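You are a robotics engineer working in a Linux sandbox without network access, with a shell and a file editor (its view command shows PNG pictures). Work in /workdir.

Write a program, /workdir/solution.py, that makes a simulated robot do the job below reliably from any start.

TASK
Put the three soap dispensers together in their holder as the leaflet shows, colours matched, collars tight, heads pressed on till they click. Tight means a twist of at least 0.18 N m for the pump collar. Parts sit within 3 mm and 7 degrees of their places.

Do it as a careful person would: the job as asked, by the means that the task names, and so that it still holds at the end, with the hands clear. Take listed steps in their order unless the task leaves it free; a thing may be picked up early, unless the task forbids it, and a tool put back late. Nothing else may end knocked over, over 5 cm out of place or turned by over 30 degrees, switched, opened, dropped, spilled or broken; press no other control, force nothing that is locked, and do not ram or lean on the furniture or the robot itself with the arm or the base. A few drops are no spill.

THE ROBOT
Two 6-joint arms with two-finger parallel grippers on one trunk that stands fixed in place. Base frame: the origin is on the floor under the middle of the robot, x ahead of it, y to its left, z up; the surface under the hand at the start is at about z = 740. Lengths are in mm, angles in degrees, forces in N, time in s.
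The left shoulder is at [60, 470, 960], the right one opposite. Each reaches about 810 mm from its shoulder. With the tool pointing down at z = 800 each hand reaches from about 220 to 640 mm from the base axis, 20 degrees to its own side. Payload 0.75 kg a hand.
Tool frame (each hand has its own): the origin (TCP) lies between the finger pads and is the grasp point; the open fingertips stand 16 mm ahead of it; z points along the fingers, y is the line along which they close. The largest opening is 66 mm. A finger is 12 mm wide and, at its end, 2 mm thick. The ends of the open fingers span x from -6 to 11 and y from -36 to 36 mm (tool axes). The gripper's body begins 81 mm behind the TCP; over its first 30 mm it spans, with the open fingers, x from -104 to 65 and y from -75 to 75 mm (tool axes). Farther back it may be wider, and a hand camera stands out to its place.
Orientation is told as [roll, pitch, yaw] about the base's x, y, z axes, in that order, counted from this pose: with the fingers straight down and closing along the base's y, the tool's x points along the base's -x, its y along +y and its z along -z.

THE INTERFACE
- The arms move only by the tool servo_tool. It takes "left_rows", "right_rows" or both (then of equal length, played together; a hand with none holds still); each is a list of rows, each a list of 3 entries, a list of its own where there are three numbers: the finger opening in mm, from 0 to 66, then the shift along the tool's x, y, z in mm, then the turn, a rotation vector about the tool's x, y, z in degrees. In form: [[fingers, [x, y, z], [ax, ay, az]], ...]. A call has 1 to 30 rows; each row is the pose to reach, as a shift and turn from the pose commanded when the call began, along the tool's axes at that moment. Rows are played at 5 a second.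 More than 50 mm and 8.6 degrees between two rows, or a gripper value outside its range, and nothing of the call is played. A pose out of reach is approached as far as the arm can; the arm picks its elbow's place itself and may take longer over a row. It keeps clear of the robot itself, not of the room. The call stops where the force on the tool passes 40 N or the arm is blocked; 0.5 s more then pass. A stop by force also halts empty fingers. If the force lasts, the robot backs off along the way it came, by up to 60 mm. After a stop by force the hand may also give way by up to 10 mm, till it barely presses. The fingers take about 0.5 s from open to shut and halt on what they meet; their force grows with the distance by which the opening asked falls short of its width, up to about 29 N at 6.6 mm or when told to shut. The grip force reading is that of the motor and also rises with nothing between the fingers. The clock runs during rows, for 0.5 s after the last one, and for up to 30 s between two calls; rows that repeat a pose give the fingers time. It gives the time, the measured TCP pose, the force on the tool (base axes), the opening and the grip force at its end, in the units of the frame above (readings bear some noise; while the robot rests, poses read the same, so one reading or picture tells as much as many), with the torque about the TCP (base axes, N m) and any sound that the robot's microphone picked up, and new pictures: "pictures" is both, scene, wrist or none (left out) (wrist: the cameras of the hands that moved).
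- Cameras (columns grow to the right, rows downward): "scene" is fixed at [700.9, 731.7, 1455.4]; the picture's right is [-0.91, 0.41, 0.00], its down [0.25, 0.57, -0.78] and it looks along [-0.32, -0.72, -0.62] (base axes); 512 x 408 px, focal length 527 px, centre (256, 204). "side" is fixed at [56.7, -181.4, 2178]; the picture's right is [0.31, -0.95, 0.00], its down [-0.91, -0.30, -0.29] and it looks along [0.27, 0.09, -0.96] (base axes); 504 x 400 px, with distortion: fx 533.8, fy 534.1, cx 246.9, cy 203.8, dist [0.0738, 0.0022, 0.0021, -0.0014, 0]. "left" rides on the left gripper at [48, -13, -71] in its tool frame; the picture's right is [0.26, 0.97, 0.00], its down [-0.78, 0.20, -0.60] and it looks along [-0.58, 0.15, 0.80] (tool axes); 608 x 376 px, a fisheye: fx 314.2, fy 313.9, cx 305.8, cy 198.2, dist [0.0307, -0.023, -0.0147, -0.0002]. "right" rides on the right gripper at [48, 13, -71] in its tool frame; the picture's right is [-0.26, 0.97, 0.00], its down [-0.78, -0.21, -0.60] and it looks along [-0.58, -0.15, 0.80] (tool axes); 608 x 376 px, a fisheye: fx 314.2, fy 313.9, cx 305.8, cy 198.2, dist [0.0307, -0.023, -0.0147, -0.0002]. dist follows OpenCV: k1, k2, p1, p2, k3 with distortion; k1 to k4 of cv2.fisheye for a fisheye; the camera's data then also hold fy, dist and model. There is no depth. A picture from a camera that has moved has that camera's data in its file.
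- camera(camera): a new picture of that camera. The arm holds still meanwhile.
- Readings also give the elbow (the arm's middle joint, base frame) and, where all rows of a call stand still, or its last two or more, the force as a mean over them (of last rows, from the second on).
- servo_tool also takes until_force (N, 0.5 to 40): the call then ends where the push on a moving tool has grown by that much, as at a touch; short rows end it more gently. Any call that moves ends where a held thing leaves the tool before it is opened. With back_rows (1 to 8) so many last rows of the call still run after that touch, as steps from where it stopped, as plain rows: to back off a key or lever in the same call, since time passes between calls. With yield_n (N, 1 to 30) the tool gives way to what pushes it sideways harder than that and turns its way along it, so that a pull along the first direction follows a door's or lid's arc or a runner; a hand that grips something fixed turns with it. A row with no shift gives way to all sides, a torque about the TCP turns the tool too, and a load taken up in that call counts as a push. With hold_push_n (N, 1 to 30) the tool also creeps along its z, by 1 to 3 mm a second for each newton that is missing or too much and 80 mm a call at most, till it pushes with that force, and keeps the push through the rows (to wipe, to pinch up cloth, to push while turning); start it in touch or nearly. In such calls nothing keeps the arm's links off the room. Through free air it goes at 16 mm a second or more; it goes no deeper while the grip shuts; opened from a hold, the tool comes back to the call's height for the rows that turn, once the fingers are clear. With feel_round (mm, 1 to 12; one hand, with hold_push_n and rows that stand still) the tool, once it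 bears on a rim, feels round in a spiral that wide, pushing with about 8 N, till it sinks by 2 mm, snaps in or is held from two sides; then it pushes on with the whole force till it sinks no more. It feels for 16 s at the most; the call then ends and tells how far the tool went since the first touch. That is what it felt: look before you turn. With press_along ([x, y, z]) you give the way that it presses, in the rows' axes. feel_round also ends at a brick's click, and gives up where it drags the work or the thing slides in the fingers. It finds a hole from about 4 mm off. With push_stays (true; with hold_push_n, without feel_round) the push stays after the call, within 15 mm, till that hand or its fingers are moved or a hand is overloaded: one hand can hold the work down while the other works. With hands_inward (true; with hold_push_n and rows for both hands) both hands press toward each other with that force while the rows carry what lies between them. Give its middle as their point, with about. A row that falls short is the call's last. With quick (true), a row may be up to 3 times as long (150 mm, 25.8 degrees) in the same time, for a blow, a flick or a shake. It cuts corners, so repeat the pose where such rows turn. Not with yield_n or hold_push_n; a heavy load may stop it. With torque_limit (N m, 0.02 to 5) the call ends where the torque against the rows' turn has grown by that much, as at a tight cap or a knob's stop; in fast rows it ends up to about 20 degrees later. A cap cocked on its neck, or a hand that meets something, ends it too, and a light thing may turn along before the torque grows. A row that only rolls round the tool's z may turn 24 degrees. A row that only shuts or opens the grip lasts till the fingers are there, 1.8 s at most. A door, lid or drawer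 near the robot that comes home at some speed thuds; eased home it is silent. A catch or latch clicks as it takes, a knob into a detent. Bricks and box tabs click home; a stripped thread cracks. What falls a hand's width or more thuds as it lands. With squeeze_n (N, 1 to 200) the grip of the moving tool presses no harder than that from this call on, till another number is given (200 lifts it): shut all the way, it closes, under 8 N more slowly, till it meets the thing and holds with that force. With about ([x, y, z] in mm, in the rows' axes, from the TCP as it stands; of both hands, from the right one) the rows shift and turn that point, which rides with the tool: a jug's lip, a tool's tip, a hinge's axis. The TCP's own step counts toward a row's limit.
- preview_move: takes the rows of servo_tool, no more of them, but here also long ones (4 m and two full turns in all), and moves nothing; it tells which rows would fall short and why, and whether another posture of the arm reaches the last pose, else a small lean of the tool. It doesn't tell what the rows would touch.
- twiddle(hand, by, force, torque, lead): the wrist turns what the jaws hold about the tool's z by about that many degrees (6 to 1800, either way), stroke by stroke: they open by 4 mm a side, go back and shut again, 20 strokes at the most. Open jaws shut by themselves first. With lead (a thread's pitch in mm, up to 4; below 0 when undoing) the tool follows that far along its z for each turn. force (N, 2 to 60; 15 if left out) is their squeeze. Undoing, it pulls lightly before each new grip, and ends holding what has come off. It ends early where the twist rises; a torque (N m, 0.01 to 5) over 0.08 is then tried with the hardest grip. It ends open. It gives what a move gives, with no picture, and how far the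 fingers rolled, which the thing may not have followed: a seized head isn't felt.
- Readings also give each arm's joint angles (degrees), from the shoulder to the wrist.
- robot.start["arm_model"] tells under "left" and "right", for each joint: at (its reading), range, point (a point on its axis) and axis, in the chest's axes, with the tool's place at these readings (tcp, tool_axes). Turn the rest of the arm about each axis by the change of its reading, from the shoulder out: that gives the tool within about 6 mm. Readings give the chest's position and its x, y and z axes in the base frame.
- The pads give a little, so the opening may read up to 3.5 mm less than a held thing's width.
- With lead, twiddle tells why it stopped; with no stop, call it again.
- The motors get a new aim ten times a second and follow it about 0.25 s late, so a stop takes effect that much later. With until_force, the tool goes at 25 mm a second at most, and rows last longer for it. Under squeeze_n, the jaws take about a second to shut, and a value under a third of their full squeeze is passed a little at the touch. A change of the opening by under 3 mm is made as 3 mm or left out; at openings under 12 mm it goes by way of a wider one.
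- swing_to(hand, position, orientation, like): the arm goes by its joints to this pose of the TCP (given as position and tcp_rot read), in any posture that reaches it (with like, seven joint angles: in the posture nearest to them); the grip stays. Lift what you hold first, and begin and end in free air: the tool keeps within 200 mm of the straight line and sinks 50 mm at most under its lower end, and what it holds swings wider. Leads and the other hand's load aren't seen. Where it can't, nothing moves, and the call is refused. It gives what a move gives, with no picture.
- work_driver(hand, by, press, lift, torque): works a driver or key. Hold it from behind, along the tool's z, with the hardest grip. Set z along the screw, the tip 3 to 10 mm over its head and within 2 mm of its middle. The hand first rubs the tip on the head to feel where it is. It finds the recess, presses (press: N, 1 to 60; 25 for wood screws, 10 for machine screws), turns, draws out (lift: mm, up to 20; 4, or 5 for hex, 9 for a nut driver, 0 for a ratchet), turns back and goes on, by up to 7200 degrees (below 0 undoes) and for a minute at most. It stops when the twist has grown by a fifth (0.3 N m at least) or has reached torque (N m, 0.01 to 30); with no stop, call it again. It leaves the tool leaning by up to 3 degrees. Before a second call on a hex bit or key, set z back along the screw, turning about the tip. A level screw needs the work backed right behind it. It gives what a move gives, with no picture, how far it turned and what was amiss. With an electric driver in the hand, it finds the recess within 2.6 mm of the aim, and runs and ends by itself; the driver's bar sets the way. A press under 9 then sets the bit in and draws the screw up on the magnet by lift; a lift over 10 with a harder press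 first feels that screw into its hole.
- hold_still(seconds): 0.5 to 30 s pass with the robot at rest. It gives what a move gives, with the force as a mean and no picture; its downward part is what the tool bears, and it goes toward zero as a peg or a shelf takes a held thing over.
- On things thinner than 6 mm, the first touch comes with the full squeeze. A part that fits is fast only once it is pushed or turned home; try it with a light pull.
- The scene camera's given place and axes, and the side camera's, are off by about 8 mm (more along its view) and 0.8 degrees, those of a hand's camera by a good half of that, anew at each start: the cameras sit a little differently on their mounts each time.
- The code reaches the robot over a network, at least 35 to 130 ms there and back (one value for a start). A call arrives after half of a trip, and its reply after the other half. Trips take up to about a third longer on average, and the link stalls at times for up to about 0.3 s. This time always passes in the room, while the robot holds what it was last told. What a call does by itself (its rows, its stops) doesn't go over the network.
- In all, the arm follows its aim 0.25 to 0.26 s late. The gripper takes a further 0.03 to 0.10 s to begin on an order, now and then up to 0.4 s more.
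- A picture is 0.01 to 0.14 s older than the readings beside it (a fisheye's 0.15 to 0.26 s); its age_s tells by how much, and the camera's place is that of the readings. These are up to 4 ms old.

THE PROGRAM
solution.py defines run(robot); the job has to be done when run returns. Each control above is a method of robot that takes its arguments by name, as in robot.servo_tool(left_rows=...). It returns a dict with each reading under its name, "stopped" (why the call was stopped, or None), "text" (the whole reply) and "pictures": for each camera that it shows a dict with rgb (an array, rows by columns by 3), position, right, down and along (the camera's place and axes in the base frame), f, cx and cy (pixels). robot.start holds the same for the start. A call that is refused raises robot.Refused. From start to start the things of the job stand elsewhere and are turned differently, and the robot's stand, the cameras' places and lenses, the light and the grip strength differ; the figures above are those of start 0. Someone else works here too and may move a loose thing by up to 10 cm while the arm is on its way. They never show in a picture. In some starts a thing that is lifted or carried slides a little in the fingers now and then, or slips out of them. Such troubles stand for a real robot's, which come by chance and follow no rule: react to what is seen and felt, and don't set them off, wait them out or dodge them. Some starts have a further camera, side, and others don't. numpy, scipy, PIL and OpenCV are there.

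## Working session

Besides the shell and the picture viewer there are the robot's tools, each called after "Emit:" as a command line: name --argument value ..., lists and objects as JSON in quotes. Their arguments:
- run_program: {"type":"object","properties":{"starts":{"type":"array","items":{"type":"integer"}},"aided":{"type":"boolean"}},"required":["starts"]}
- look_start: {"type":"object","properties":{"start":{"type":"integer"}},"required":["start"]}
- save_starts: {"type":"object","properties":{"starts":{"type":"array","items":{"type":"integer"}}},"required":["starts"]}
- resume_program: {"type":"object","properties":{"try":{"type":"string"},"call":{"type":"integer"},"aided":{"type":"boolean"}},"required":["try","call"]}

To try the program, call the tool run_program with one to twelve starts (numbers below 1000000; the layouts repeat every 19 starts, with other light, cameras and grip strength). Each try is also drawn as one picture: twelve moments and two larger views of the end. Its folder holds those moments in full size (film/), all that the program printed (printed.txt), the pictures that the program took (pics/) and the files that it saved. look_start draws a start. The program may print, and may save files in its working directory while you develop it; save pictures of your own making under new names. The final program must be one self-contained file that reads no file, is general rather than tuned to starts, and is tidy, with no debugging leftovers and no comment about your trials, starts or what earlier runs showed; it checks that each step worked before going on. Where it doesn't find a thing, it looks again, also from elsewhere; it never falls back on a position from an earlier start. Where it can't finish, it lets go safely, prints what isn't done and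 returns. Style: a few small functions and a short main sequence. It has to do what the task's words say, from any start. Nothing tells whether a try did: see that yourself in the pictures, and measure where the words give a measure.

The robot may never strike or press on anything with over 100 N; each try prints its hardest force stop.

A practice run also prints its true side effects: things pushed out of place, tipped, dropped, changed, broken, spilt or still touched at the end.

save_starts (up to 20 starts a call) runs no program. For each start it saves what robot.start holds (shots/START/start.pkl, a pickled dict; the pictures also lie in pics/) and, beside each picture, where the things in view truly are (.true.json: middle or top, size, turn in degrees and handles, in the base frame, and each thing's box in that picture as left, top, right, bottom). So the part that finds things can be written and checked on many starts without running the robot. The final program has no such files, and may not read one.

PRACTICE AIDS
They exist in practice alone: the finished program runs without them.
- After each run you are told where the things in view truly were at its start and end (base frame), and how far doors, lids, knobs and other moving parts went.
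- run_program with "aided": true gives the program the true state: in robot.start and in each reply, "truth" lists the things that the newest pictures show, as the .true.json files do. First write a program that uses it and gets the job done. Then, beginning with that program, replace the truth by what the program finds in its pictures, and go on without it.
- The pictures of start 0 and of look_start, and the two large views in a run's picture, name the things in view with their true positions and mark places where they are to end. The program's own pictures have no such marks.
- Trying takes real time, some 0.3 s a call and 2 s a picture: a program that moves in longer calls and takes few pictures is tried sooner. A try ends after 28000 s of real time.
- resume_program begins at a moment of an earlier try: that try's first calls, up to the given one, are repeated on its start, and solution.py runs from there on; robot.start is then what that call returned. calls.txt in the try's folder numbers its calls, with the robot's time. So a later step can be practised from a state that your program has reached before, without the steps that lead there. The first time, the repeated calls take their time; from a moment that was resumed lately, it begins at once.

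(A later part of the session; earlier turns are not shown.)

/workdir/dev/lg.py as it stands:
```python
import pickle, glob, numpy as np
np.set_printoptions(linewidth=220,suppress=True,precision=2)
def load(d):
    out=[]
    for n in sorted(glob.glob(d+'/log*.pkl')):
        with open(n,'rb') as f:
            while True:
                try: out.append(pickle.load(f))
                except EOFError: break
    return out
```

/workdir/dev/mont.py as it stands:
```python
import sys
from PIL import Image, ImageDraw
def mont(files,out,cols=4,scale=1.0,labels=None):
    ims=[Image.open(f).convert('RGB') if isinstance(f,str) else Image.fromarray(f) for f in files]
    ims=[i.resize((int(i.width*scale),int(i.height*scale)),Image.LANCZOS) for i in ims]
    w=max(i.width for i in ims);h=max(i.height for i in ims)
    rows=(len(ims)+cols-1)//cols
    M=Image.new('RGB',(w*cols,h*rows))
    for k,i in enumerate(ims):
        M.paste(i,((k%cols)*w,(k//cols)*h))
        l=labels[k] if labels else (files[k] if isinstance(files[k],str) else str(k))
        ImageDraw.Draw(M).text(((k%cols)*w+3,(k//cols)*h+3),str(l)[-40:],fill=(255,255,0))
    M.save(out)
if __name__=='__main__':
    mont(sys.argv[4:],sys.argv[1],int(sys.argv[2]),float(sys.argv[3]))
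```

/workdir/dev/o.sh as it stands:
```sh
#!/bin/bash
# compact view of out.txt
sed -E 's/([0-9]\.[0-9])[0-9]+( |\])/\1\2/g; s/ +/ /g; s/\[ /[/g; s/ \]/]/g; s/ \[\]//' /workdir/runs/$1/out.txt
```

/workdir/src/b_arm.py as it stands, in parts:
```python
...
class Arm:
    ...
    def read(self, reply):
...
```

View /workdir/start0/pics/000_scene.png

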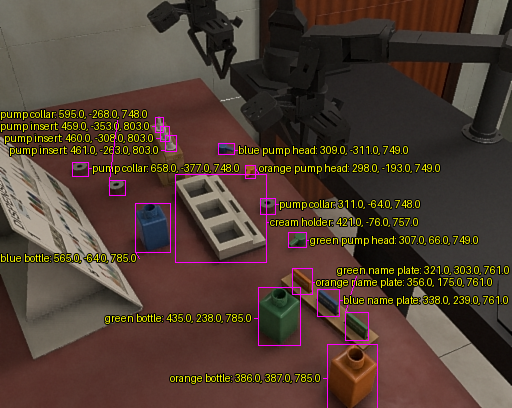

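```bash
cd /workdir; cat dev/hd.py | head -20; for r in runs/023_*; do b=$(basename $r); echo "$b: $(dev/o.sh $b | awk '/INSTALL/{k=$4 $5; sub(/\(.*/,"",k)} / down /{if(k=="pumphead") printf "%s/%s ", $6, $9}' | tr -d '[]')"; done; grep -h TROUBLE runs/023_*/out.txt | cut -c1-120
```

```text
import sys,glob,re
for r in sys.argv[1:]:
  for f in sorted(glob.glob(f'/workdir/runs/{r}*/out.txt')):
    on=False;out='';last=''
    for l in open(f):
        l=re.sub(r'\s+',' ',re.sub(r'\[ +','[',l)).replace(' ]',']').replace('-0. ','0 ').replace('0. ','0 ').replace('-0.]','0]').replace('0.]','0]');w=l.split(' ');t=' '.join(w[3:])
        if w[2]=='INSTALL': on='head' in l;out+=f'\n{f.split("/")[3]} {w[0]}] '*on
        elif on and w[2]=='grasp': out+=w[3][0]+w[4][:2]+' '
        elif on and w[2]=='press': last=t
        elif on and w[2]=='down': out+='d'+t.split(']')[0].split()[-1]+' '
        elif on and w[2]=='TRUE': out+=last+'=> '+t[t.index('['):]
        elif on and w[2]=='recheck' and last: out+='seen '+w[-3]+w[-2];last=''
    print(out,end='')
023_start1: 8.7/6.2 7.2/2.8 10.5/9.4 
023_start10: 8.3/2.7 8.5/3.5 8.5/3.4 
023_start11: 8.1/0.5 8.5/2.7 8.4/4.2 
023_start13: 8.6/3.2 8.8/4.2 
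023_start15: 8.8/4.2 9./4.1 8.6/9.5 
023_start17: 8.6/5. 8.6/5.3 8.7/5.2 
023_start18: 8.8/5.3 8.2/7. 7.6/10.6 
023_start2: 8.7/2.7 8.8/4.1 7.7/3.7 
023_start3: 8.6/2.9 8.6/3.7 8.4/5.5 
023_start7: 8.5/4.7 8.2/10.8 8.6/6.5 
023_start8: 8.6/3. 8.8/7.5 8.8/7. 
023_start9: 8./-1.1 7.5/1.4 8.8/3.6 8.4/2.8 
[98 213] TROUBLE the holder is not where it should be 
[706 1161] TROUBLE the collar (blue) is not where it should be 
[574 930] TROUBLE the collar (blue) is not where it should be 
[615 1033] TROUBLE there is no way to move the collar (blue) 
[655 1134] TROUBLE there is no way to move the collar (blue) 
[695 1236] TROUBLE there is no way to move the collar (blue) 
[735 1337] TROUBLE there is no way to move the collar (blue) 
[777 1442] TROUBLE there is no way to move the collar (blue) 
[915 1689] TROUBLE there is no way to move the name plate (orange) 
[955 1792] TROUBLE there is no way to move the name plate (orange) 
[997 1903] TROUBLE there is no way to move the name plate (orange) 
[1037 2010] TROUBLE there is no way to move the name plate (orange) 
[1077 2115] TROUBLE there is no way to move the name plate (orange) 
[1117 2223] TROUBLE there is no way to move the name plate (orange) 
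[631 1025] TROUBLE the collar (green) is not seen in the fingers 
[284 523] TROUBLE the bottle (blue) is not where it should be 
[1150 1715] TROUBLE the name plate (green) does not go in 
[194 358] TROUBLE out of the left arm's reach 
[558 933] TROUBLE there is no way to move the collar (orange) 
[1032 1706] TROUBLE the pump head (blue) is not where it should be 
[909 1448] TROUBLE the pump head (green) is not where it should be 
```

```bash
cd /workdir; cat > dev/st.py <<'E'
"""python dev/st.py RUNNO : per kind, tries into the seat, height at the end of the descent and as seen afterwards, fit shares"""
import sys,glob,re,collections,numpy as np
np.set_printoptions(precision=2,suppress=True,linewidth=200)
D=collections.defaultdict(lambda:collections.defaultdict(list))
num=lambda s:[float(x) for x in re.findall(r'-?\d+\.?\d*',s)]
for f in sorted(glob.glob(f'/workdir/runs/{sys.argv[1]}_*/out.txt')):
    k=None;L=open(f).read().split('\n')
    for i,l in enumerate(L):
        b=l.split('] ',1)[-1].strip()
        if b.startswith('INSTALL'): k=b[8:].split(' (')[0];D[k]['n'].append(1)
        elif b.startswith('down'): v=num(b);D[k]['down'].append(v[2]);D[k]['force'].append(v[5])
        elif b.startswith('grip') and not L[i+1].split('] ',1)[-1].startswith('grip'): D[k]['gripshare'].append(num(b)[-1])
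        elif b.startswith('recheck'): kk=b[8:].split(' (')[0].split(' [')[0];D[kk]['share'].append(num(L[i-1])[-1]);D[kk]['dz'].append(num(b)[2])
for k,d in D.items():
    print(k,len(d['n']))
    for a,v in d.items():
        if a!='n' and v: print('   ',a,len(v),np.percentile(v,[0,5,25,50,75,95,100]))
E
python dev/st.py 023
```

```text
pump head 37
    share 210 [0.8  0.85 0.93 0.96 0.99 1.   1.  ]
    dz 210 [-3.4 -0.5 -0.2 -0.1  0.1  0.4  4.2]
    gripshare 37 [0.69 0.75 0.84 0.88 0.93 0.98 0.98]
    down 36 [ 7.2   7.57  8.38  8.6   8.72  8.85 10.5 ]
    force 36 [-1.1   1.17  2.98  4.15  5.67  9.78 10.8 ]
None 0
    gripshare 30 [0.8  0.84 0.9  0.94 0.97 1.   1.  ]
bottle 38
    share 162 [0.73 0.79 0.89 0.95 1.   1.   1.  ]
    dz 162 [-5.3  -2.19 -0.8  -0.5  -0.    0.8   2.2 ]
    gripshare 52 [0.65 0.7  0.83 0.9  0.95 0.99 1.  ]
    down 44 [-0.4  -0.3   0.1   0.5   0.8  20.38 23.5 ]
    force 44 [ 1.1   1.2   1.7   2.1   3.6  12.34 13.7 ]
holder 0
    share 134 [0.83 0.88 0.93 0.96 0.98 1.   1.  ]
    dz 134 [-2.8  -0.93 -0.3   0.    0.1   0.8   2.8 ]
pump insert 36
    share 72 [0.8  0.97 1.   1.   1.   1.   1.  ]
    dz 72 [-0.2  -0.14 -0.1   0.    0.1   0.2   0.3 ]
    gripshare 36 [0.42 0.53 0.62 0.67 0.72 0.77 0.8 ]
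    down 36 [-0.7  -0.4   0.08  0.55  0.8   2.45  3.2 ]
    force 36 [ 1.4   1.65  2.35  3.2   6.65 14.15 14.7 ]
collar 44
    share 166 [0.43 0.64 0.77 0.87 1.   1.   1.  ]
    dz 166 [-4.1 -0.5 -0.1  0.1  0.2  0.4  0.6]
    gripshare 37 [0.2  0.55 0.65 0.69 0.74 0.91 1.  ]
    down 35 [ 8.3   8.64  9.6   9.8  10.45 12.62 14.7 ]
    force 35 [ 1.2   2.    4.15 11.2  13.55 15.2  16.3 ]
name plate 42
    share 102 [0.79 0.88 0.95 1.   1.   1.   1.  ]
    dz 102 [-3.4  -0.59  0.    0.1   0.3   0.79  3.  ]
    gripshare 77 [0.57 0.66 0.82 0.94 1.   1.   1.  ]
    down 61 [-0.4 -0.1  0.4  1.4 12.4 13.8 16.8]
    force 61 [ 1.5  2.1  3.6  7.7 11.1 15.9 23.6]
```

```bash
cd /workdir; cat dev/pl.py; python dev/pl.py 023 plate | cut -c1-260
```

```text
"""compact put_in history for one kind of part: python dev/pl.py RUN kind"""
import sys,glob,re
for f in sorted(glob.glob(f'/workdir/runs/{sys.argv[1]}*/out.txt')):
    on=False;out=''
    for l in open(f):
        l=re.sub(r'\s+',' ',re.sub(r'\[ +','[',l)).replace(' ]',']').replace('-0. ','0 ').replace('0. ','0 ').replace('-0.]','0]').replace('0.]','0]');w=l.split(' ');t=' '.join(w[3:])
        if w[2]=='INSTALL': on=sys.argv[2] in l;out+=f'\n{f.split("/")[3]} {w[0]}] {t}'*on
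        elif on and w[2]=='grasp': out+=t
        elif on and w[2]=='grip': out+=f'\n  {w[0][1:]} G{t}'
        elif on and w[2]=='recheck' and sys.argv[2] not in l: out+='R'+t[t.index('['):]
        elif on and w[2] in('rim','down'): out+=t.split(']')[0]+']'
        elif on and w[2] in('TRUE','TROUBLE'): out+='\n     '+t
    print(out,end='')
print()

023_start1 [978] name plate (orange) left 24.9 [0 0 1.1 0.2 0.3 -0.7] 43.0 
  995 G[0.1 0 -0.4 0.1 -0.2 0.9] 0.89 R[-1.4 -0.6 -0.2 -0.1 0 0.1] [0.3 -0.3 13.8][2.7 -2.9 12.4]
  1013 G[0 -0.1 -0.1 -0.2 -0.1 -0.2] 0.94 R[0.1 -0.5 0.1 -0.1 0 0] [-0.2 0.5 12.9][1.8 0.1 11.1]
  1033 G[0.1 0 -0.1 0.1 0.9 0.1] 0.92 R[0.2 0.3 0 -0.1 0 0] [0.3 -0.3 11.5][0 -0.3 0.3]
     orange name plate [-79.6 -37.4 27.] [750.0, 784.0] 0.0 0 
023_start1 [1057] name plate (green) left 25.05 [0.2 -0.6 1.3 0.8 -0.3 0.6] 43.0 
  1073 G[0.5 0 -0.3 -0.5 1.2 -0.5] 0.89 R[-0.4 -0.3 -0.2 0 0.1 0.2] [0.7 0.3 11.2][0.5 0.2 0.4]
     green name plate [0.3 -38.3 27.] [750.0, 784.0] -180.0 0 
023_start1 [1094] name plate (blue) left 24.91 [-1.6 -0.2 2. 0 -0.1 0.1] 42.9 
  1109 G[-1.2 0 0.2 0.3 0.5 0.1] 0.9 R[-0.3 -0.5 -0.2 -0.1 0.1 -0.1] [1.4 -0.4 12.4][2.1 -1. 12.1]
  1128 G[1.4 0 3.1 0 0.4 -0.1] 0.66 R[0 -0.3 0 -0.1 0.1 0] [0.8 -0.1 14.1][1.5 -1.9 11.1]
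  1147 G[0.2 -0.1 -0.3 -0.2 4.2 -0.2] 0.95 R[0.1 0 -0.1 -0.1 0.1 0] [1.4 0.2 12.5][0.2 -0.8 0.7]
     blue name plate [80.2 -39.2 27.] [750.0, 784.0] 0.0 0 R[0.6 0.7 0.3 0 0 -0.1] R[0.3 0.4 0.6 0 0 -0.1] R[0.6 -0.1 0.7 0 0 -0.2] 
023_start10 [904] name plate (orange) left 35.02 [0.9 1.2 -0.1 -0.5 0.5 0.1] 42.7 
  919 G[0.2 1.3 1.3 0.3 -1.1 -1.2] 0.8 R[2.3 -1.1 -0.2 0.1 0 0.2] [-1.2 -0.8 12.7][-0.6 -0.2 -0.2]
     orange name plate [-79.9 -36.4 27.] [750.0, 784.0] -180.0 0 
023_start10 [940] name plate (green) left 25.0 [-0.5 -0.1 1. 0 0.1 0.2] 42.7 
  956 G[-0.9 1.3 0.4 -0.6 0.7 -0.4] 0.75 R[-3.2 1. 0.3 0.1 0.2 0] [0.9 0.8 13.2][1.1 -0.7 11.3]
  975 G[0 0.1 0 0.3 0.1 0.1] 0.7 R[0.3 0.1 -0.2 0.1 0.2 0] [0.7 0.1 14.2][1.8 -1.5 12.4]
  992 G[0 0 -0.1 0.2 -0.1 0.1] 0.72 R[-0.3 -0.1 0.1 0.1 0.2 0] [0.8 -0.3 12.5][0.7 -1. 0.5]
     green name plate [-0.5 -37.7 27.] [750.0, 784.0] 0.0 0 
023_start10 [1016] name plate (blue) left 25.0 [-0.3 -0.7 -0.2 -0.1 0 -0.3] 42.7 
  1032 G[-0.7 1.4 0.8 -0.3 0.9 0] 0.86 R[0.3 -0.1 0.4 0.1 0.1 0] [0.3 -0.1 13.3][0.6 -0.4 0.3]
     blue name plate [79.8 -37.7 27.] [750.0, 784.0] 0.0 0 R[-0.8 1.4 -0.6 0 0 -0.5] right 0.0 [-0.1 -0.4 0.8 -0.4 0 0.4] 22.8 
     orange pump head [-80.8 3. 132.] [862.0, 881.0] -1.0 0 R[0.1 -0.4 -0.3 0 0.1 -0.8] R[-0.7 1. -0.2 0 0 -0.4] R[-0.9 0.6 -0.1 0 0 -0.4] 
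023_start11 [1021] name plate (orange) left 24.97 [-1.2 0 0.7 -0.2 -0.1 -0.8] 42.9 
  1039 G[-0.2 0.4 0.1 0 0.6 0.7] 0.83 R[1. 1.8 0.1 -0.1 0.1 0.5] [0.2 -0.1 12.9][-0.2 -0.9 0.8]
     orange name plate [-79.3 -38.4 27.] [750.0, 784.0] 1.0 0 
023_start11 [1060] name plate (green) left 9.99 [-0.9 0.6 0.6 0.1 -0.1 -0.7] 42.9 
  1074 G[-0.2 0.5 3.3 -0.7 0.4 -0.3] 1.0 right 24.85 [-0.6 -1.7 4.8 0.5 -0.7 -0.1] 42.9 
  1108 G[-1.6 -1.4 1.4 -0.2 0.4 0.3] 0.69 R[-0.1 -1.3 -1.7 0 -0.1 -0.2] [0.3 0.3 13.2][-0.4 0.2 0.5]
     green name plate [0.7 -38. 27.] [750.0, 784.0] 1.0 0 
023_start11 [1131] name plate (blue) left 9.96 [-0.4 -0.5 0.3 0.3 0.2 -0.6] 42.9 
  1146 G[-1.1 0.4 0.4 -0.1 0.3 0.5] 1.0 right 24.93 [1.9 -2.5 7.7 0.4 -0.4 -0.2] 42.9 
  1178 G[-0.9 -1.4 1.2 -0.1 0.6 0.4] 0.69 R[0 -0.4 0.2 0 -0.1 -0.1] [-0.1 1. 13.3][2.5 -0.5 0.4]
     blue name plate [80.7 -37.6 27.] [750.0, 784.0] 0.0 0 R[-1. 0.7 -0.1 0 0 -1.] R[-1. -0.1 0.1 0 0 -0.4] R[-1. -0.1 0.1 0 0 -0.2] 
023_start13 [915] name plate (orange) 
     there is no way to move the name plate (orange) 
023_start13 [955] name plate (orange) 
     there is no way to move the name plate (orange) 
023_start13 [997] name plate (orange) 
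     there is no way to move the name plate (orange) 
023_start13 [1037] name plate (orange) 
     there is no way to move the name plate (orange) 
023_start13 [1077] name plate (orange) 
     there is no way to move the name plate (orange) 
023_start13 [1117] name plate (orange) 
     there is no way to move the name plate (orange) 
023_start13 [1157] name plate (green) left 0.41 [-0.7 1.1 -0.2 0 -0.2 -0.5] 42.9 
  1171 G[-0.2 0.8 -0.4 0.1 0 0.6] 1.0 right 34.96 [0.2 0.3 2.1 -0.1 -0.1 -0.3] 42.9 
  1208 G[1.8 0.4 -0.6 -0.4 5. -0.1] 0.97 R[1.1 0.5 0 0 0.2 0.1] [-0.6 0 13.8][-0.2 0.2 13.5]
  1221 G[0.1 0.2 -0.4 -0.1 0.1 -0.1] 0.96 R[-0.7 0 0 0 -0.1 0] [-0.5 -0.1 13.9][-0.5 0 13.7]
  1237 G[0.2 0.2 -0.3 -0.1 0.1 0] 0.96 R[0.8 -0.1 -0.1 0 0.2 0] [0 0.1 14.6][0.7 0.5 13.7]
  1256 G[0 -0.2 0.1 -0.2 0 -0.3] 0.97 R[0.2 0 -0.1 0 0.2 0] [-0.9 -0.7 13.9][-0.9 -0.5 13.8]
  1274 G[0.2 0.2 -0.3 -0.1 0 0] 0.95 R[-0.7 0 0.1 0 -0.1 0] [-0.2 0 13.8][-0.2 1.3 2.1]
     green name plate [-0.3 -38. 27.] [750.0, 784.0] -180.0 0 
023_start13 [1301] name plate (blue) left 0.27 [0.2 -0.5 0 0.2 -0.1 -0.6] 42.9 
  1315 G[0.3 0.8 -0.8 -0.4 0.3 0.5] 1.0 right 14.9 [-0.9 -0.6 5. 0.1 -0.3 0] 42.9 
  1349 G[0.6 0 -0.5 0.5 0.7 -0.2] 0.79 R[0.5 0.1 0 0 0.2 0] [-0.6 0.1 12.2][-0.5 0.9 0.9]
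     blue name plate [80.7 -37.8 27.] [750.0, 784.0] -180.0 0 R[-2.6 0.3 -0.5 0 0 -0.3] R[-2. 0 -0.2 0 0 -0.5] 
023_start15 [1067] name plate (orange) left 0.05 [0.1 0.9 -0.8 -0.3 0.1 0.6] 42.9 
  1080 G[0.2 0.1 1. -0.1 0.1 -0.4] 1.0 right 19.91 [-0.6 0.6 2.7 -0.4 -0.2 0.1] 42.9 
  1113 G[-0.7 0.2 -0.3 0.1 0.9 -0.1] 0.9 R[0.8 0.9 0.3 -0.1 -0.1 -0.1] [-0.5 -0.4 10.6][-0.4 -0.7 -0.1]
     orange name plate [-80.7 -37.6 27.] [750.0, 784.0] 0.0 0 
023_start15 [1136] name plate (green) left 0.03 [-0.7 -0.2 0.1 0.1 0.1 0.1] 42.9 
  1151 G[0.1 0.1 0.3 -0.1 0.1 0.1] 1.0 right 24.95 [-1. -1.9 3. 0.4 -0.1 0.1] 42.9 
  1185 G[-1. 0.2 0.2 -0.2 0.5 -0.4] 0.74 R[0.1 -0.1 0.1 -0.1 0 0.1] [-0.1 0.1 10.9][-0.2 -0.3 0.6]
     green name plate [-0.6 -37. 27.] [750.0, 784.0] -180.0 0 
023_start15 [1204] name plate (blue) left 0.02 [0.3 -0.2 -0.6 0 0.1 -0.3] 42.9 
  1218 G[0.1 0.1 0.5 -0.2 0.3 0.1] 1.0 right 24.82 [-0.3 -0.1 2.8 -0.1 -0.4 -0.1] 42.9 
  1251 G[0.4 0.1 -0.8 -0.4 0.7 -0.3] 0.87 R[0.1 -0.2 0 -0.1 0 0] [0 -0.1 13.9][-0.2 -0.7 0.8]
     blue name plate [79.4 -37.4 27.] [750.0, 784.0] 0.0 0 R[-1. -1.1 -0.4 0 0 -0.4] R[-1.5 -1.2 0 0 0 0] R[-1.1 -1.2 0 0 0 0] 
023_start17 [1008] name plate (orange) left 0.77 [-0.3 0.1 0.5 0 0 -0.2] 42.9 
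  1021 G[0.4 0.3 0 -0.4 -0.2 -0.1] 1.0 right 24.81 [-0.3 1.3 0.4 -0.2 0.2 -0.1] 42.9 
  1054 G[1.9 0.7 1.3 0.6 -8.1 0.3] 0.87 R[-0.4 0.1 -0.6 0.1 -0.3 0] [0.4 0.1 13.3][0.7 0.7 10.7]
  1071 G[0.3 0.2 -0.4 0.7 -0.3 0.5] 0.88 R[0.3 0 0.3 0.1 -0.1 0.2] [0.3 -0.4 11.9][0.7 -0.3 2.7]
     orange name plate [-80 -37.8 27.] [750.0, 784.0] -180.0 0 
023_start17 [1094] name plate (green) left 44.96 [-0.4 0.2 0.7 0.2 0.2 0.3] 42.9 
  1114 G[-0.1 0.5 -0.5 0.4 0 -0.3] 0.62 R[4.9 -1. -1.7 0.1 -0.2 -0.1] [0.7 0.6 12.9][1.5 -3.1 9.7]
  1131 G[0.8 0 -1.4 0.7 2.8 0.2] 0.64 R[-0.2 0 -0.2 0.1 -0.3 -0.1] [4.7 1.5 26.][4.4 0.9 12.]
  1142 G[-0.3 0.1 0.6 -0.1 1.3 -0.1] 0.57 R[0.4 -0.1 0 0.1 -0.2 0.1] [0.4 0.6 13.3][0.9 -2.9 -0.4]
     green name plate [0.8 -38.1 27.] [750.0, 784.0] -180.0 0 
023_start17 [1165] name plate (blue) left 39.73 [-1. 0.4 -0.1 -0.1 -0.1 0.4] 42.9 
  1180 G[-0.4 0.4 -0.9 -0.3 -0.8 -0.6] 0.65 R[-0.2 0.2 0.1 0.1 -0.1 -0.1] [2.7 -0.6 19.][3.1 -2.4 12.1]
  1194 G[0 0.1 0.1 0.3 -0.2 0.3] 0.75 R[-0.3 0.2 0.1 0 -0.1 0] [-0.4 0.6 8.9][-0.4 0.2 0]
     blue name plate [80.6 -38. 27.] [750.0, 784.0] -180.0 0 R[-2.6 1.4 0.7 0 0 -0.1] R[-2.1 1.5 0.6 0 0 0.4] R[-1.2 1.7 0 0 0 0.4] 
023_start18 [883] name plate (orange) left 35.01 [0.5 0.2 0.4 -0.1 0.5 0] 42.8 
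  898 G[1.1 0.6 0.1 -0.1 1.7 -0.9] 1.0 R[1.9 -2.1 -0.6 0 -0.5 -0.2] [-0.7 -0.3 13.6][-0.6 -1.8 1.4]
     orange name plate [-79.9 -36.4 27.] [750.0, 784.0] 179.0 0 
023_start18 [920] name plate (green) left 25.0 [-0.4 0.2 1.9 0.1 0 0.3] 42.8 
  939 G[-0.3 0.5 1.2 -0.1 0.1 -0.2] 0.81 R[-1.5 2.3 0.5 0.2 -0.2 0.4] [0.1 0.4 12.9][0 -0.1 0.7]
     green name plate [0.5 -37.5 27.] [750.0, 784.0] -180.0 0 
023_start18 [958] name plate (blue) left 24.97 [-1.5 -0.3 1.4 0 -0.3 -0.3] 42.8 
  973 G[-1.1 0.4 0.9 0.5 1.2 0.3] 0.89 R[-0.1 -0.4 0.1 0.1 -0.3 0] [0.8 -0.7 11.3][-0.4 0.2 0.4]
     blue name plate [80.9 -38.5 27.] [750.0, 784.0] 0.0 0 R[1.6 0.7 0.3 0 0 -0.2] R[2.1 0.8 0.2 0 0 -0.1] R[2.2 0.7 -0.3 0 0 0.1] 
023_start2 [936] name plate (orange) left 32.84 [1.5 0 0.3 -0.1 0 0.3] 43.1 
  953 G[2.1 0.7 0.4 0 5.9 -0.3] 0.98 R[0.7 -0.8 0.1 -0.1 0 0.1] [-0.9 -1.8 13.1][0.5 -2.5 3.]
     orange name plate [-80.5 -38.6 27.] [750.0, 784.0] -180.0 0 
023_start2 [982] name plate (green) left 35.02 [-0.1 0.1 -0.2 -0.2 0.2 0.1] 42.9 
  997 G[0.8 0.6 0.3 -0.3 5.8 -0.6] 1.0 R[-0.1 -0.4 -0.2 -0.1 -0.1 0] [0 -0.5 12.6][0.6 -1.4 12.5]
  1014 G[0.2 0.2 -0.5 -0.9 -0.1 -0.4] 1.0 R[0.2 0.4 0 0 -0.1 0] [-1.1 0.1 13.3][0.2 -1.9 12.2]
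  1031 G[0.2 0.1 -0.4 -0.6 0.2 -0.3] 0.98 R[-0.4 -0.3 -0.1 0 -0.1 -0.1] [-0.5 -1.3 14.3][-0.4 -1.5 14.5]
  1050 G[0.2 0.1 -0.4 -0.2 0 -0.2] 0.98 R[0.3 0.1 -0.1 0 -0.1 0] [-0.6 -2.7 13.][-0.6 -2.8 12.9]
  1071 G[-0.1 0 0.1 -0.3 0 -0.1] 0.98 R[0.1 0 0 0 -0.1 -0.1] [-0.5 -0.8 13.1][-0.6 -0.9 12.9]
  1089 G[-0.1 0 0.1 0.1 -0.2 -0.4] 0.98 R[0.1 0 -0.1 0 -0.1 0] [-0.4 -2.3 17.5][-0.3 -2.8 16.8]
  1105 G[-0.5 0.1 0.7 -0.2 0.1 -0.6] 0.99 R[-0.2 0 -0.1 0 -0.1 0] [-1.1 -1.7 13.7][-0.9 -1.9 13.5]
  1124 G[-0.3 0 0.7 -0.1 -0.1 -0.1] 0.99 R[0 0 0.1 0 -0.1 0] [0.9 -1.5 15.5][1.2 -1.9 15.3]
  1139 G[-0.2 -0.1 0.3 -0.1 0 0] 0.99 R[0 -0.2 0 -0.1 -0.1 0] [-0.3 -0.4 13.8][-0.5 -1. 12.4]
     the name plate (green) does not go in 
  1152 G[-0.1 -0.3 0.5 0.4 0.1 -0.1] 1.0 
023_start2 [1210] name plate (green) left 23.64 [-0.3 1. 1.2 -0.1 0.2 -0.3] 42.9 
  1227 G[-0.4 0.5 0.4 0.1 -0.7 0.3] 0.82 R[-2. -0.5 0 0 0.3 0.3] [0.2 0.2 11.7][0 0.5 0.8]
     green name plate [-0.5 -37.7 27.] [750.0, 784.0] 0.0 0 
023_start2 [1249] name plate (blue) left 35.03 [0.3 0.1 -0.2 -0.3 0.3 0.2] 42.9 
  1263 G[1.2 0.6 0.5 -0.3 5.9 -0.9] 1.0 R[1.3 -1.3 -0.6 -0.1 0.1 -0.1] [0.1 -1. 13.][0.4 -1.7 12.9]
  1281 G[0.1 0.1 -0.4 -0.6 0 -0.3] 1.0 R[0.2 0.5 0.1 0 0 0] [-0.4 0 13.9][-0.3 -1.8 1.4]
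     blue name plate [78.8 -37.9 27.] [750.0, 784.0] -180.0 0 R[-0.6 0.9 0.1 0 0 -0.3] R[-0.2 0.5 0.1 0 0 0] R[0 0.5 -0.1 0 0 0.1] 
023_start3 [1129] name plate (orange) left 24.98 [-1.8 -0.2 -0.2 0 -0.2 -0.3] 42.9 
  1148 G[-0.5 -0.7 0.9 0 0.9 0.1] 0.84 R[0.4 1.5 -0.6 0 -0.1 -0.1] [0.6 0.3 11.8][0.9 -0.6 9.9]
  1166 G[0 0 0.1 0.1 0.7 0.1] 0.84 R[-0.4 0 -0.1 0.1 -0.1 0.1] [0.4 0.8 13.3][0.1 0.6 0.3]
     orange name plate [-80.6 -36.9 27.] [750.0, 784.0] 0.0 0 
023_start3 [1184] name plate (green) left 35.02 [0 -0.4 1. -0.2 -0.1 0.2] 42.9 
  1202 G[0.4 -0.7 1.1 -0.2 5.2 -0.2] 0.98 R[-0.9 -1.8 -0.6 0 -0.1 -0.1] [-0.2 -0.1 12.9][0.2 -1.4 12.8]
  1219 G[0.2 -0.3 -0.4 -0.1 0 -0.1] 0.97 R[-0.1 -0.2 0.1 0 -0.1 0.1] [-1. -0.3 13.2][1.3 -1. 1.2]
     green name plate [-0.5 -37.5 27.] [750.0, 784.0] -180.0 0 
023_start3 [1245] name plate (blue) left 0.05 [-0.8 0 0.3 -0.3 -0.2 0.3] 42.9 
  1259 G[-1. -0.7 0.8 0.5 0.4 -0.1] 1.0 right 24.96 [-0.1 -0.2 -0.5 0 0.1 -0.3] 42.9 
  1292 G[0 0.5 0 -0.6 0.4 -0.2] 0.85 R[0.5 1.2 1.3 0.1 -0.1 0] [0 0.7 13.1][0 0.1 -0.1]
     blue name plate [79.6 -38.2 27.] [750.0, 784.0] 179.0 0 R[0.6 0.1 -0.2 0 0 0.2] R[0 0.2 -0.1 0 0 0] R[1.6 -0.2 -0.3 0 0 0.4] 
023_start7 [903] name plate (orange) left 24.98 [-2.9 -1.1 1.3 0.3 -0.5 -0.5] 42.9 
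  920 G[-2.2 0.1 0.6 0 -0.1 0.1] 0.82 R[-3.1 -0.5 -1.1 0.1 0 0.2] [-0.3 0 13.][0.4 0.5 -0.1]
     orange name plate [-80.7 -37.5 27.] [750.0, 784.0] 0.0 0 
023_start7 [939] name plate (green) left 0.03 [0.3 0.4 1.1 0.1 0 0] 42.9 
  954 G[1. 0.1 0.7 -0.3 0.1 0.1] 1.0 right 19.92 [0.2 0.5 0.9 0.1 0.6 0] 42.9 
  985 G[0.2 0.2 0 -0.5 -0.2 -0.5] 0.85 R[1.6 -0.5 1.1 0 0 0.1] [-1.2 -0.2 12.2][0.3 0.3 0.6]
     green name plate [-0.7 -38.5 27.] [750.0, 784.0] 0.0 0 
023_start7 [1008] name plate (blue) left 0.03 [-1.2 0.8 0 -0.2 -0.1 0] 42.9 
  1022 G[-0.5 0.1 0.5 0.1 -0.1 0.1] 1.0 right 19.95 [0.7 -0.9 3.6 0 0.4 0.1] 42.9 
  1056 G[-1.3 0.3 0.4 -0.3 -0.1 -0.3] 0.86 R[0 0.3 0.1 0 -0.1 -0.1] [-0.1 -0.2 11.8][0.2 -0.4 0.4]
     blue name plate [79.5 -38.4 27.] [750.0, 784.0] -1.0 0 R[1.3 1.1 -0.3 0 0 -0.2] R[1.4 0.8 0 0 0 -0.5] R[1.6 0.6 -0.1 0 0 -0.3] 
023_start8 [845] name plate (orange) right 7.68 [0.7 -0.1 0.7 0 0.3 -0.1] 43.2 
  861 G[-0.5 0.1 1.5 2.2 -3. 0.1] 1.0 left 25.09 [-0.4 -0.3 0 0 0.1 -0.3] 42.8 
  898 G[-1.1 3. 2.1 -1.2 0.2 -0.5] 0.82 R[-0.6 -3. -1.4 0 0 -0.6] [0.1 1.2 11.8][0.6 0.3 0]
     orange name plate [-79.7 -38.8 27.] [750.0, 784.0] 0.0 0 
023_start8 [922] name plate (green) left 0.03 [-0.2 0.2 0.8 -0.2 -0.4 0.2] 42.8 
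  936 G[-0.4 2.8 0.8 -0.4 0.9 -0.6] 0.98 right 24.83 [-0.5 0.7 2.1 -0.3 -0.4 0.1] 42.8 
  967 G[-0.8 0.2 -0.2 -0.8 1. -0.7] 0.75 R[-0.3 -0.4 2. -0.1 0.1 0.4] [-0.9 -0.7 11.3][-0.5 0.7 0.6]
     green name plate [-0.7 -38. 27.] [750.0, 784.0] 0.0 0 
023_start8 [990] name plate (blue) right 25.0 [0.5 0.9 2.1 -0.3 -0.5 0.1] 42.8 
  1005 G[0.8 0.3 -1.1 0 0.9 -0.4] 0.82 R[0.1 0.3 -0.4 0 0.1 -0.1] [-0.3 0.5 14.1][0.3 0.7 0.3]
     blue name plate [79.3 -37.3 27.] [750.0, 784.0] -179.0 0 R[0.2 2.3 -0.1 0 0 0.7] R[0.3 2.6 -0.1 0 0 0.6] R[0.3 3.2 0.1 0 0 0.1] 
023_start9 [1054] name plate (orange) left 0.04 [-0.6 -0.1 1.3 0.3 -0.1 -0.1] 42.9 
  1067 G[-0.6 1.2 -0.4 -0.6 0 -0.1] 1.0 right 25.09 [-1.4 0.5 -0.2 -0.3 0.4 0] 42.9 
  1101 G[-0.9 -0.2 0.8 0.6 0.6 0.2] 0.95 R[0.7 -0.9 0.2 -0.1 0.1 -0.3] [0 -0.7 11.9][0.6 -0.5 0.6]
     orange name plate [-79.7 -38.8 27.] [750.0, 784.0] -180.0 0 
023_start9 [1123] name plate (green) left 5.09 [1.1 -0.4 1.1 0.5 0.4 -0.4] 42.9 
  1139 G[1.5 1.2 -0.7 -0.7 -0.3 0.5] 0.89 right 30.11 [-0.7 0.2 0.7 -0.1 0.2 0.3] 42.9 
  1172 G[-1.7 -0.1 1.3 0.4 0.3 -0.1] 0.86 R[0.3 -0.2 0.1 -0.1 0.2 0.1] [0.6 -0.3 11.5][0.8 0.3 0.1]
     green name plate [1.3 -38. 27.] [750.0, 784.0] -180.0 0 
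023_start9 [1193] name plate (blue) left 30.06 [1.5 0.9 1.8 0.1 0.6 -0.2] 42.9 
  1210 G[0.8 1.3 2.5 0.7 -0.2 -0.3] 1.0 R[-0.5 -1.2 -1.5 0.2 0 0.6] [0.7 0.2 12.][0.9 0.3 2.5]
     blue name plate [80.3 -37.2 27.] [750.0, 784.0] -179.0 0 R[-0.7 -1.5 -0.1 0 0 -0.5] R[-0.9 1.6 0.1 0 0 -0.9] R[-1.2 0.6 -0.2 0 0 -0.3] 
```

```bash
cd /workdir; dev/o.sh 023_start2 | awk -F'[][ ]' '$2>=1031 && $2<=1090' | cut -c1-120 | grep -v track; ls runs/023_start2 | head -50 | tr '\n' ' '; ls runs/023_start3 runs/023_start13 | grep log
```

```text
[1031 1576] grip [0.2 0.1 -0.4 -0.6 0.2 -0.3] 0.98
[1031 1576] recheck holder [-0.4 -0.3 -0.1 0. -0.1 -0.1]
[1032 1579] g 14.4 [1.8 2.1 0.] 0.0 [1.2 -2.4 1.]
[1033 1580] g 11.7 [1.8 2.2 0.] 0 [0.8 -0.5 2.2]
[1034 1581] g 7.2 [2.4 1.1 0.] 0 [-0.9 0.5 1.7]
[1035 1582] g 4.8 [3.3 0.6 0.] 0 [-0.8 1. 1.]
[1036 1583] g 3.3 [0.4 0.8 0.] 0 [-0.8 0.1 2.3]
[1037 1584] g 2.4 [0.6 0.3 0.] 0 [-0.3 0.2 1.8]
[1038 1585] g 0.8 [0.6 0.6 0.] 0 [0.4 -0.4 2.]
[1039 1586] g 0.8 [0.5 0.9 0.] 1.5 [-0.5 0.5 2.7]
[1040 1586] g 0.7 [0.5 1.1 0.] 2.8 [-1.5 1.8 5.3]
[1041 1588] g 0.7 [0.2 1.3 0.] 2.8 [-0.4 -1. 5.]
[1042 1588] g 0.7 [0.2 1.3 0.] 2.8 [-5.1 3. 6.3]
[1043 1590] g 0.7 [0.2 1.3 0.] 2.8 [-1.2 -0.3 6.9]
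[1044 1590] g 0.7 [0.2 1.3 0.] 2.8 [-0.6 -1.6 6.5]
[1044 1590] glided 0 0.7 1.3 2.88
[1044 1590] rim [-0.5 -1.3 14.3]
[1044 1590] g 14.2 [0.2 1.3 0.] 0.0 [-0.6 -1.6 6.5]
[1045 1592] g 14.4 [0.2 1.4 0.] 3.9 [-2.6 1.8 8.]
[1046 1592] g 14.5 [0.1 1.6 0.] 7.6 [-3.4 4.3 11.8]
[1046 1592] down [-0.4 -1.5 14.5] [-3.4 4.3 11.8]
[1050 1598] grip [0.2 0.1 -0.4 -0.2 0. -0.2] 0.98
[1050 1598] recheck holder [0.3 0.1 -0.1 -0. -0.1 0.]
[1051 1601] g 15.7 [0. 1.4 0.] 0.0 [1. -1.6 3.3]
[1052 1602] g 12.1 [0.1 1.5 0.] 0 [1.5 -1.5 2.8]
[1053 1603] g 6.5 [1.6 -0.4 0.] 0 [-1.1 2. 2.1]
[1054 1604] g 4.4 [2.1 -0.9 0.] 0 [-2.9 3.4 1.3]
[1055 1605] g 2.9 [1.9 0.4 0.] 0 [-0.4 1.3 1.4]
[1056 1606] g 2.0 [0.7 0.3 0.] 0 [-0.7 1.4 2.]
[1057 1607] g 1.3 [0.1 0.4 0.] 0.1 [-0.7 0.2 1.6]
[1058 1608] g 1.1 [0.1 0.7 0.] 1.0 [-1.3 2.4 4.]
[1059 1608] g 1.1 [0.1 0.8 0.] 2.5 [-2.6 3.6 5.4]
[1060 1610] g 1.2 [0.2 1.4 0.] 4.2 [-2.8 4. 7.]
[1061 1610] g -0.4 [-0.1 2.7 0.] 2.4 [-3.6 2.8 6.]
[1062 1611] g -0.4 [0. 2.7 0.] 2.4 [-0.2 -0.7 4.2]
[1063 1612] g -0.4 [0.1 2.8 0.] 2.3 [-1.3 -1.7 4.1]
[1064 1613] g -0.4 [0.1 2.8 0.] 2.3 [-1.9 1.1 3.8]
[1065 1614] g -0.4 [0.3 2.7 0.] 2.3 [-2.3 -0.8 3.6]
[1065 1614] glided 0 -0.4 2.7 2.36
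[1065 1614] rim [-0.6 -2.7 13.]
[1065 1614] g 13.0 [0.3 2.7 0.] 0.0 [-2.3 -0.8 3.6]
[1066 1615] g 13.0 [0.3 2.7 0.] 3.2 [-3.5 0.7 6.2]
[1067 1616] g 12.9 [0.3 2.8 0.] 6.3 [-5.6 3.8 12.]
[1067 1616] down [-0.6 -2.8 12.9] [-5.6 3.8 12.]
[1071 1622] grip [-0.1 0. 0.1 -0.3 0. -0.1] 0.98
[1071 1622] recheck holder [0.1 -0. 0. 0. -0.1 -0.1]
[1072 1625] g 14.6 [1.3 1.7 0.] 0.0 [0.2 0.1 1.6]
[1073 1626] g 12.1 [1.1 1.4 0.] 0 [1.6 -2. 1.8]
[1074 1626] g 7.9 [1.6 0.9 0.] 0 [-1. 0.4 1.5]
[1075 1628] g 7.2 [1.8 1.5 0.] 0.4 [1.2 -1. 2.2]
[1076 1628] g 4.7 [1.7 1.5 0.] 0 [-0.8 -1.4 2.9]
[1077 1629] g 1.1 [1.8 -1.5 0.] 0 [-1.8 3.7 2.6]
[1078 1630] g 1.1 [-0.7 -0.3 0.] 1.3 [-0.5 -0.2 2.4]
[1079 1631] g -0.3 [-0.2 0.8 0.] 0 [0.1 -1.3 1.6]
[1080 1633] g -0.4 [-0.1 0.8 0.] 0 [-2.2 1.7 3.6]
[1081 1634] g -0.4 [0.2 0.7 0.] 0 [-2.4 3. 2.8]
[1082 1634] g -0.4 [0.3 0.7 0.] 0 [-3.3 2. 2.1]
[1083 1636] g -0.4 [0.3 0.7 0.] 0 [-1.8 1.4 3.]
[1083 1636] glided 0 -0.4 0.7 0
[1083 1636] rim [-0.5 -0.8 13.1]
[1083 1636] g 13.0 [0.3 0.7 0.] 0.0 [-1.8 1.4 3.]
[1084 1636] g 12.9 [0.4 0.7 0.] 3.0 [-3.1 2.2 6.4]
[1085 1638] g 12.8 [0.3 0.8 0.] 6.1 [-4.6 4.9 8.4]
[1085 1638] down [-0.6 -0.9 12.9] [-4.6 4.9 8.4]
[1089 1643] grip [-0.1 0. 0.1 0.1 -0.2 -0.4] 0.98
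[1089 1643] recheck holder [0.1 -0. -0.1 -0. -0.1 0.]
[1090 1646] g 14.5 [2.4 2. 0.] 0.0 [-0.2 -0.6 1.7]
calls.txt film.png out.txt printed.txt snap1210.pkl snap1249.pkl snap143.pkl snap183.pkl snap223.pkl snap303.pkl snap354.pkl snap398.pkl snap449.pkl snap555.pkl snap669.pkl snap780.pkl snap831.pkl snap883.pkl snap936.pkl snap982.pkl solution.py 
```

```bash
cd /workdir; ls runs/*/log*.pkl | tr '\n' ' '; echo; python dev/pl.py 021 plate | cut -c1-150 | grep -A1 -E "(left|right) (29|3[0-9]|4[0-9])\." | grep -v '^--'| head -50
```

```text
runs/002_start0/log.pkl runs/003_start0/log.pkl runs/003_start2/log.pkl runs/003_start9/log.pkl runs/004_start2/log.pkl runs/005_start2/log.pkl runs/006_start2/log.pkl runs/007_start0/log.pkl runs/007_start1/log.pkl runs/007_start13/log.pkl runs/007_start3/log.pkl runs/008_start7/log.pkl runs/009_start7/log.pkl runs/010_start7/log.pkl runs/011_start7/log.pkl runs/012_start7/log.pkl runs/013_start7/log.pkl runs/014_start7/log.pkl runs/015_start7/log.pkl runs/016_start7/log.pkl runs/017_start0/log.pkl runs/017_start16/log.pkl runs/017_start2/log.pkl runs/017_start5/log.pkl runs/018_start0/log.pkl runs/018_start5/log.pkl runs/019_start16/log.pkl runs/019_start3/log.pkl runs/020_start1/log.pkl runs/020_start12/log.pkl runs/020_start14/log.pkl runs/020_start15/log.pkl runs/020_start4/log.pkl runs/020_start6/log.pkl runs/020_start8/log.pkl runs/021_start1/log.pkl runs/021_start12/log.pkl runs/021_start15/log.pkl runs/021_start6/log.pkl runs/021_start8/log.pkl runs/022_start15/log.pkl runs/023_start18/log.pkl runs/023_start7/log.pkl runs/023_start8/log.pkl 
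  1009 G[-0.9 0.2 0.1 -0.4 0.1 0] 0.98 right 30.06 [-0.6 0.2 1. 0.1 0.5 -0.2] 42.8 
  1040 G[-1.1 -0.7 1.5 0.3 0.1 0.4] 0.69 R[-0.5 -0.3 -0.8 0 -0.2 -0.3] 0.98 [-0.5 -0.1 13.1][-0.3 0.1 0.7]
  1062 G[-0.1 0 0.4 0.2 0.8 0.2] 1.0 right 29.97 [-1.1 0.9 -0.8 -0.1 0.1 0.2] 42.8 
  1091 G[-0.2 -0.2 1.2 0.2 -0.1 0.2] 0.8 R[0 -1. 0.2 -0.1 0 0.1] 0.97 [-0.7 0.2 11.7][0.1 0.6 0.3]
021_start6 [846] name plate (green) left 35.02 [0 0.3 0.8 0 0.2 0.3] 42.8 
  864 G[0.4 -0.1 0.2 -0.1 0.8 -0.5] 0.75 R[-0.2 1.5 -0.5 -0.1 0.4 0.1] 0.97 [-0.4 -0.3 11.6][-0.1 -0.9 11.6]
021_start6 [920] name plate (blue) left 35.0 [-0.2 -0.3 -0.4 0.1 0.1 0.2] 42.8 
  935 G[0.6 0 2.5 -0.8 -0.8 -0.8] 0.76 R[-0.2 0 0.1 0 -0.1 -0.3] 0.98 [0.8 0.7 13.7][0.2 -0.4 0.6]
```

```bash
cd /workdir; for r in 017 018 019 020 021 023; do python dev/pl.py $r plate | cut -c1-150 | grep -A1 -E "(left|right) (29|3[0-9]|4[0-9])\." | grep -B1 -E "\] (0.9[5-9]|1.0) R" | grep -v '^--' | cut -c1-130; done | head -40; cat dev/dv.py | head -70
```

```text
  1171 G[-0.2 0.8 -0.4 0.1 0 0.6] 1.0 right 34.96 [0.2 0.3 2.1 -0.1 -0.1 -0.3] 42.9 
  1208 G[1.8 0.4 -0.6 -0.4 5. -0.1] 0.97 R[1.1 0.5 0 0 0.2 0.1] [-0.6 0 13.8][-0.2 0.2 13.5]
023_start18 [883] name plate (orange) left 35.01 [0.5 0.2 0.4 -0.1 0.5 0] 42.8 
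  898 G[1.1 0.6 0.1 -0.1 1.7 -0.9] 1.0 R[1.9 -2.1 -0.6 0 -0.5 -0.2] [-0.7 -0.3 13.6][-0.6 -1.8 1.4]
023_start2 [936] name plate (orange) left 32.84 [1.5 0 0.3 -0.1 0 0.3] 43.1 
  953 G[2.1 0.7 0.4 0 5.9 -0.3] 0.98 R[0.7 -0.8 0.1 -0.1 0 0.1] [-0.9 -1.8 13.1][0.5 -2.5 3.]
023_start2 [982] name plate (green) left 35.02 [-0.1 0.1 -0.2 -0.2 0.2 0.1] 42.9 
  997 G[0.8 0.6 0.3 -0.3 5.8 -0.6] 1.0 R[-0.1 -0.4 -0.2 -0.1 -0.1 0] [0 -0.5 12.6][0.6 -1.4 12.5]
023_start2 [1249] name plate (blue) left 35.03 [0.3 0.1 -0.2 -0.3 0.3 0.2] 42.9 
  1263 G[1.2 0.6 0.5 -0.3 5.9 -0.9] 1.0 R[1.3 -1.3 -0.6 -0.1 0.1 -0.1] [0.1 -1. 13.][0.4 -1.7 12.9]
023_start3 [1184] name plate (green) left 35.02 [0 -0.4 1. -0.2 -0.1 0.2] 42.9 
  1202 G[0.4 -0.7 1.1 -0.2 5.2 -0.2] 0.98 R[-0.9 -1.8 -0.6 0 -0.1 -0.1] [-0.2 -0.1 12.9][0.2 -1.4 12.8]
023_start9 [1193] name plate (blue) left 30.06 [1.5 0.9 1.8 0.1 0.6 -0.2] 42.9 
  1210 G[0.8 1.3 2.5 0.7 -0.2 -0.3] 1.0 R[-0.5 -1.2 -1.5 0.2 0 0.6] [0.7 0.2 12.][0.9 0.3 2.5]
import sys,pickle,glob,types,os; sys.path.insert(0,'/workdir/dev')
from mont import mont
from lg import load
for f in sorted(glob.glob('/workdir/src/*.py')): exec(compile(open(f).read(),f,'exec'))
NS=types.SimpleNamespace
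CAL={(0,'left'):([0.5,-0.2,0,-2.4,-0.4,-1.7],[-4.3,-4.7,4.9,-0.1,0.4,0.3]),(0,'right'):([-0.9,-0.1,0.3,0.5,1.5,-2.7],[-2.2,1.1,0.7,-0.1,0.2,0.1]),
(2,'left'):([-0.2,0,-0.2,0.1,0.2,-4.1],[-1.4,2.7,1,-0.2,-0.3,-0.3]),(2,'right'):([-0.3,0,-0.1,1,0.4,-0.7],[1.5,-0.6,8.2,0.4,0.6,0.3]),
(9,'left'):([0.6,-0.4,-0.1,-1.5,1.2,-3.6],[-0.8,-2.6,-3.1,-0.3,-0.1,-0.1]),(9,'right'):([-0.4,-0.1,-0.2,3.1,-0.8,-2.8],[-2.6,3.3,5,-0.1,0.1,0.1])}
def mkarm(s,side):
    A=Arm(NS(start=pickle.load(open(f'/workdir/shots/{s}/start.pkl','rb'))),side)
    if (s,side) in CAL: A.offsets=np.array(CAL[s,side][0]);A.eye=A.nominal_eye@from_twist(CAL[s,side][1])
    return A
def dec(p): return p if p['rgb'].ndim==3 else dict(p,rgb=cv2.imdecode(p['rgb'],1))
def mkview(A,r): A.read(r);return View(A,dec(r['pictures'][A.side]))
def logviews(d,upto=10**9):
    L=load(d);st=dict(L[0]['r']);st['pictures']={k:dec(p) for k,p in st['pictures'].items()};AR={s:Arm(NS(start=st),s) for s in ('left','right')};V=[]
    for l in L:
        if l['name']=='note' or l['n']>upto: continue
        for s,A in AR.items():
            if s+'_position' in l['r']: A.read(l['r'])
            if s in l['r'].get('pictures',{}): v=View(A,dec(l['r']['pictures'][s]));v.n=l['n'];v.truth=l['r'].get('truth');V.append(v)
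    return L,AR,V
def draw(v,pts,scale=2,col=(0,255,0),img=None,gamma=.7):
    im=(255*(np.clip(cv2.resize(v.rgb,None,fx=scale,fy=scale,interpolation=cv2.INTER_CUBIC),0,255)/255)**gamma).astype(np.uint8) if img is None else img
    for u in (v.pixels(pts)+.5)*scale-.5:
        x,y=np.round(u).astype(int)
        if 0<=y<im.shape[0] and 0<=x<im.shape[1]: im[y:y+1+(scale>2),x:x+1+(scale>2)]=col
    return im
def crop(v,pts,size=400,pad=15,**k):
    u=v.pixels(pts);c=(u.min(0)+u.max(0))/2;h=(u.max(0)-u.min(0)).max()/2+pad;sc=min(size/(2*h),5)
    im=draw(v,pts,sc,**k);return cv2.getRectSubPix(im,(size,size),tuple(np.round(c*sc)+.5))
def fitdims(make,D,sig,obs,nposes,psig,reaches=(8,5,3,3)):
    """obs: (view,colour,posefn(x)->pose,pose index,others,variant)"""
    D0=np.array(D,float);x=np.r_[D0,np.zeros(6*nposes)];n=len(D0)
    def model(x,vis):
        sh={k:make(x[:n],k) for k in {o[5] for o in obs}};out=[]
        for v,c,pf,i,oth,k in obs:
            P=pf(x[n+6*i:n+6*i+6]);p,nn=v.outline(sh[k],P,oth if vis else []);out.append((unit(place(inv(v.pose)@P,p)),nn))
        return out
    for reach in reaches:
        E=[]
        for (p,nn),o in zip(model(x,1),obs):
            m=o[0].edges(o[1],p,nn,reach);ok=~np.isnan(m);E.append((unit(p+nn*m[:,None]/314)[ok],nn[ok]))
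        def res(x):
            r=[]
            for (p,nn),(e,en) in zip(model(x,0),E):
                j=(norm(e[:,None]-p,axis=2)+(en@nn.T<.7)).argmin(1);r.append((e*nn[j]).sum(1)*314)
            return np.concatenate(r)
        for _ in range(2):
            r=res(x);w=1/np.sqrt(1+(r/(reach/4))**2);J=np.array([(res(x+.02*e)-r)/.02 for e in np.eye(len(x))]).T;w*=abs(J).max(1)<25;J*=w[:,None]
            Pm=np.diag(4/np.r_[np.broadcast_to(sig,n),np.tile(psig,nposes)]**2);x=x-np.linalg.solve(J.T@J+Pm,J.T@(r*w)+Pm@(x-np.r_[D0,np.zeros(6*nposes)]))
    print(x[:n],'res',np.median(abs(r)).round(2),len(r));print(x[n:].reshape(-1,6))
    return x,model(x,1)
def pics(d,ns,out='/workdir/v/a.png',cols=2,box=None,scale=1):
    L=load('/workdir/runs/'+d);ims=[];lab=[]
    for l in L:
        if l['name']!='note' and l['n'] in ns:
            for c,p in l['r']['pictures'].items():
                im=(255*(dec(p)['rgb']/255)**.75).astype(np.uint8);ims.append(im[box[1]:box[3],box[0]:box[2]] if box else im);lab.append(l['n'])
    mont(ims,out,cols,scale,lab)
def calls(d,ns):
    for l in load('/workdir/runs/'+d):
        if l['name']!='note' and l['n'] in ns:
            s='left' if 'left_rows' in l['kw'] else 'right';r=l['r'];row=l['kw'][s+'_rows'][-1]
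            print(l['n'],r['clock'],round(row[0]),np.round(row[1],1),np.round(row[2],1),r[s+'_position'],r[s+'_joint angles'],r[s+'_wrist_force'],r[s+'_gripper_width'],r['stopped'] or '')
```

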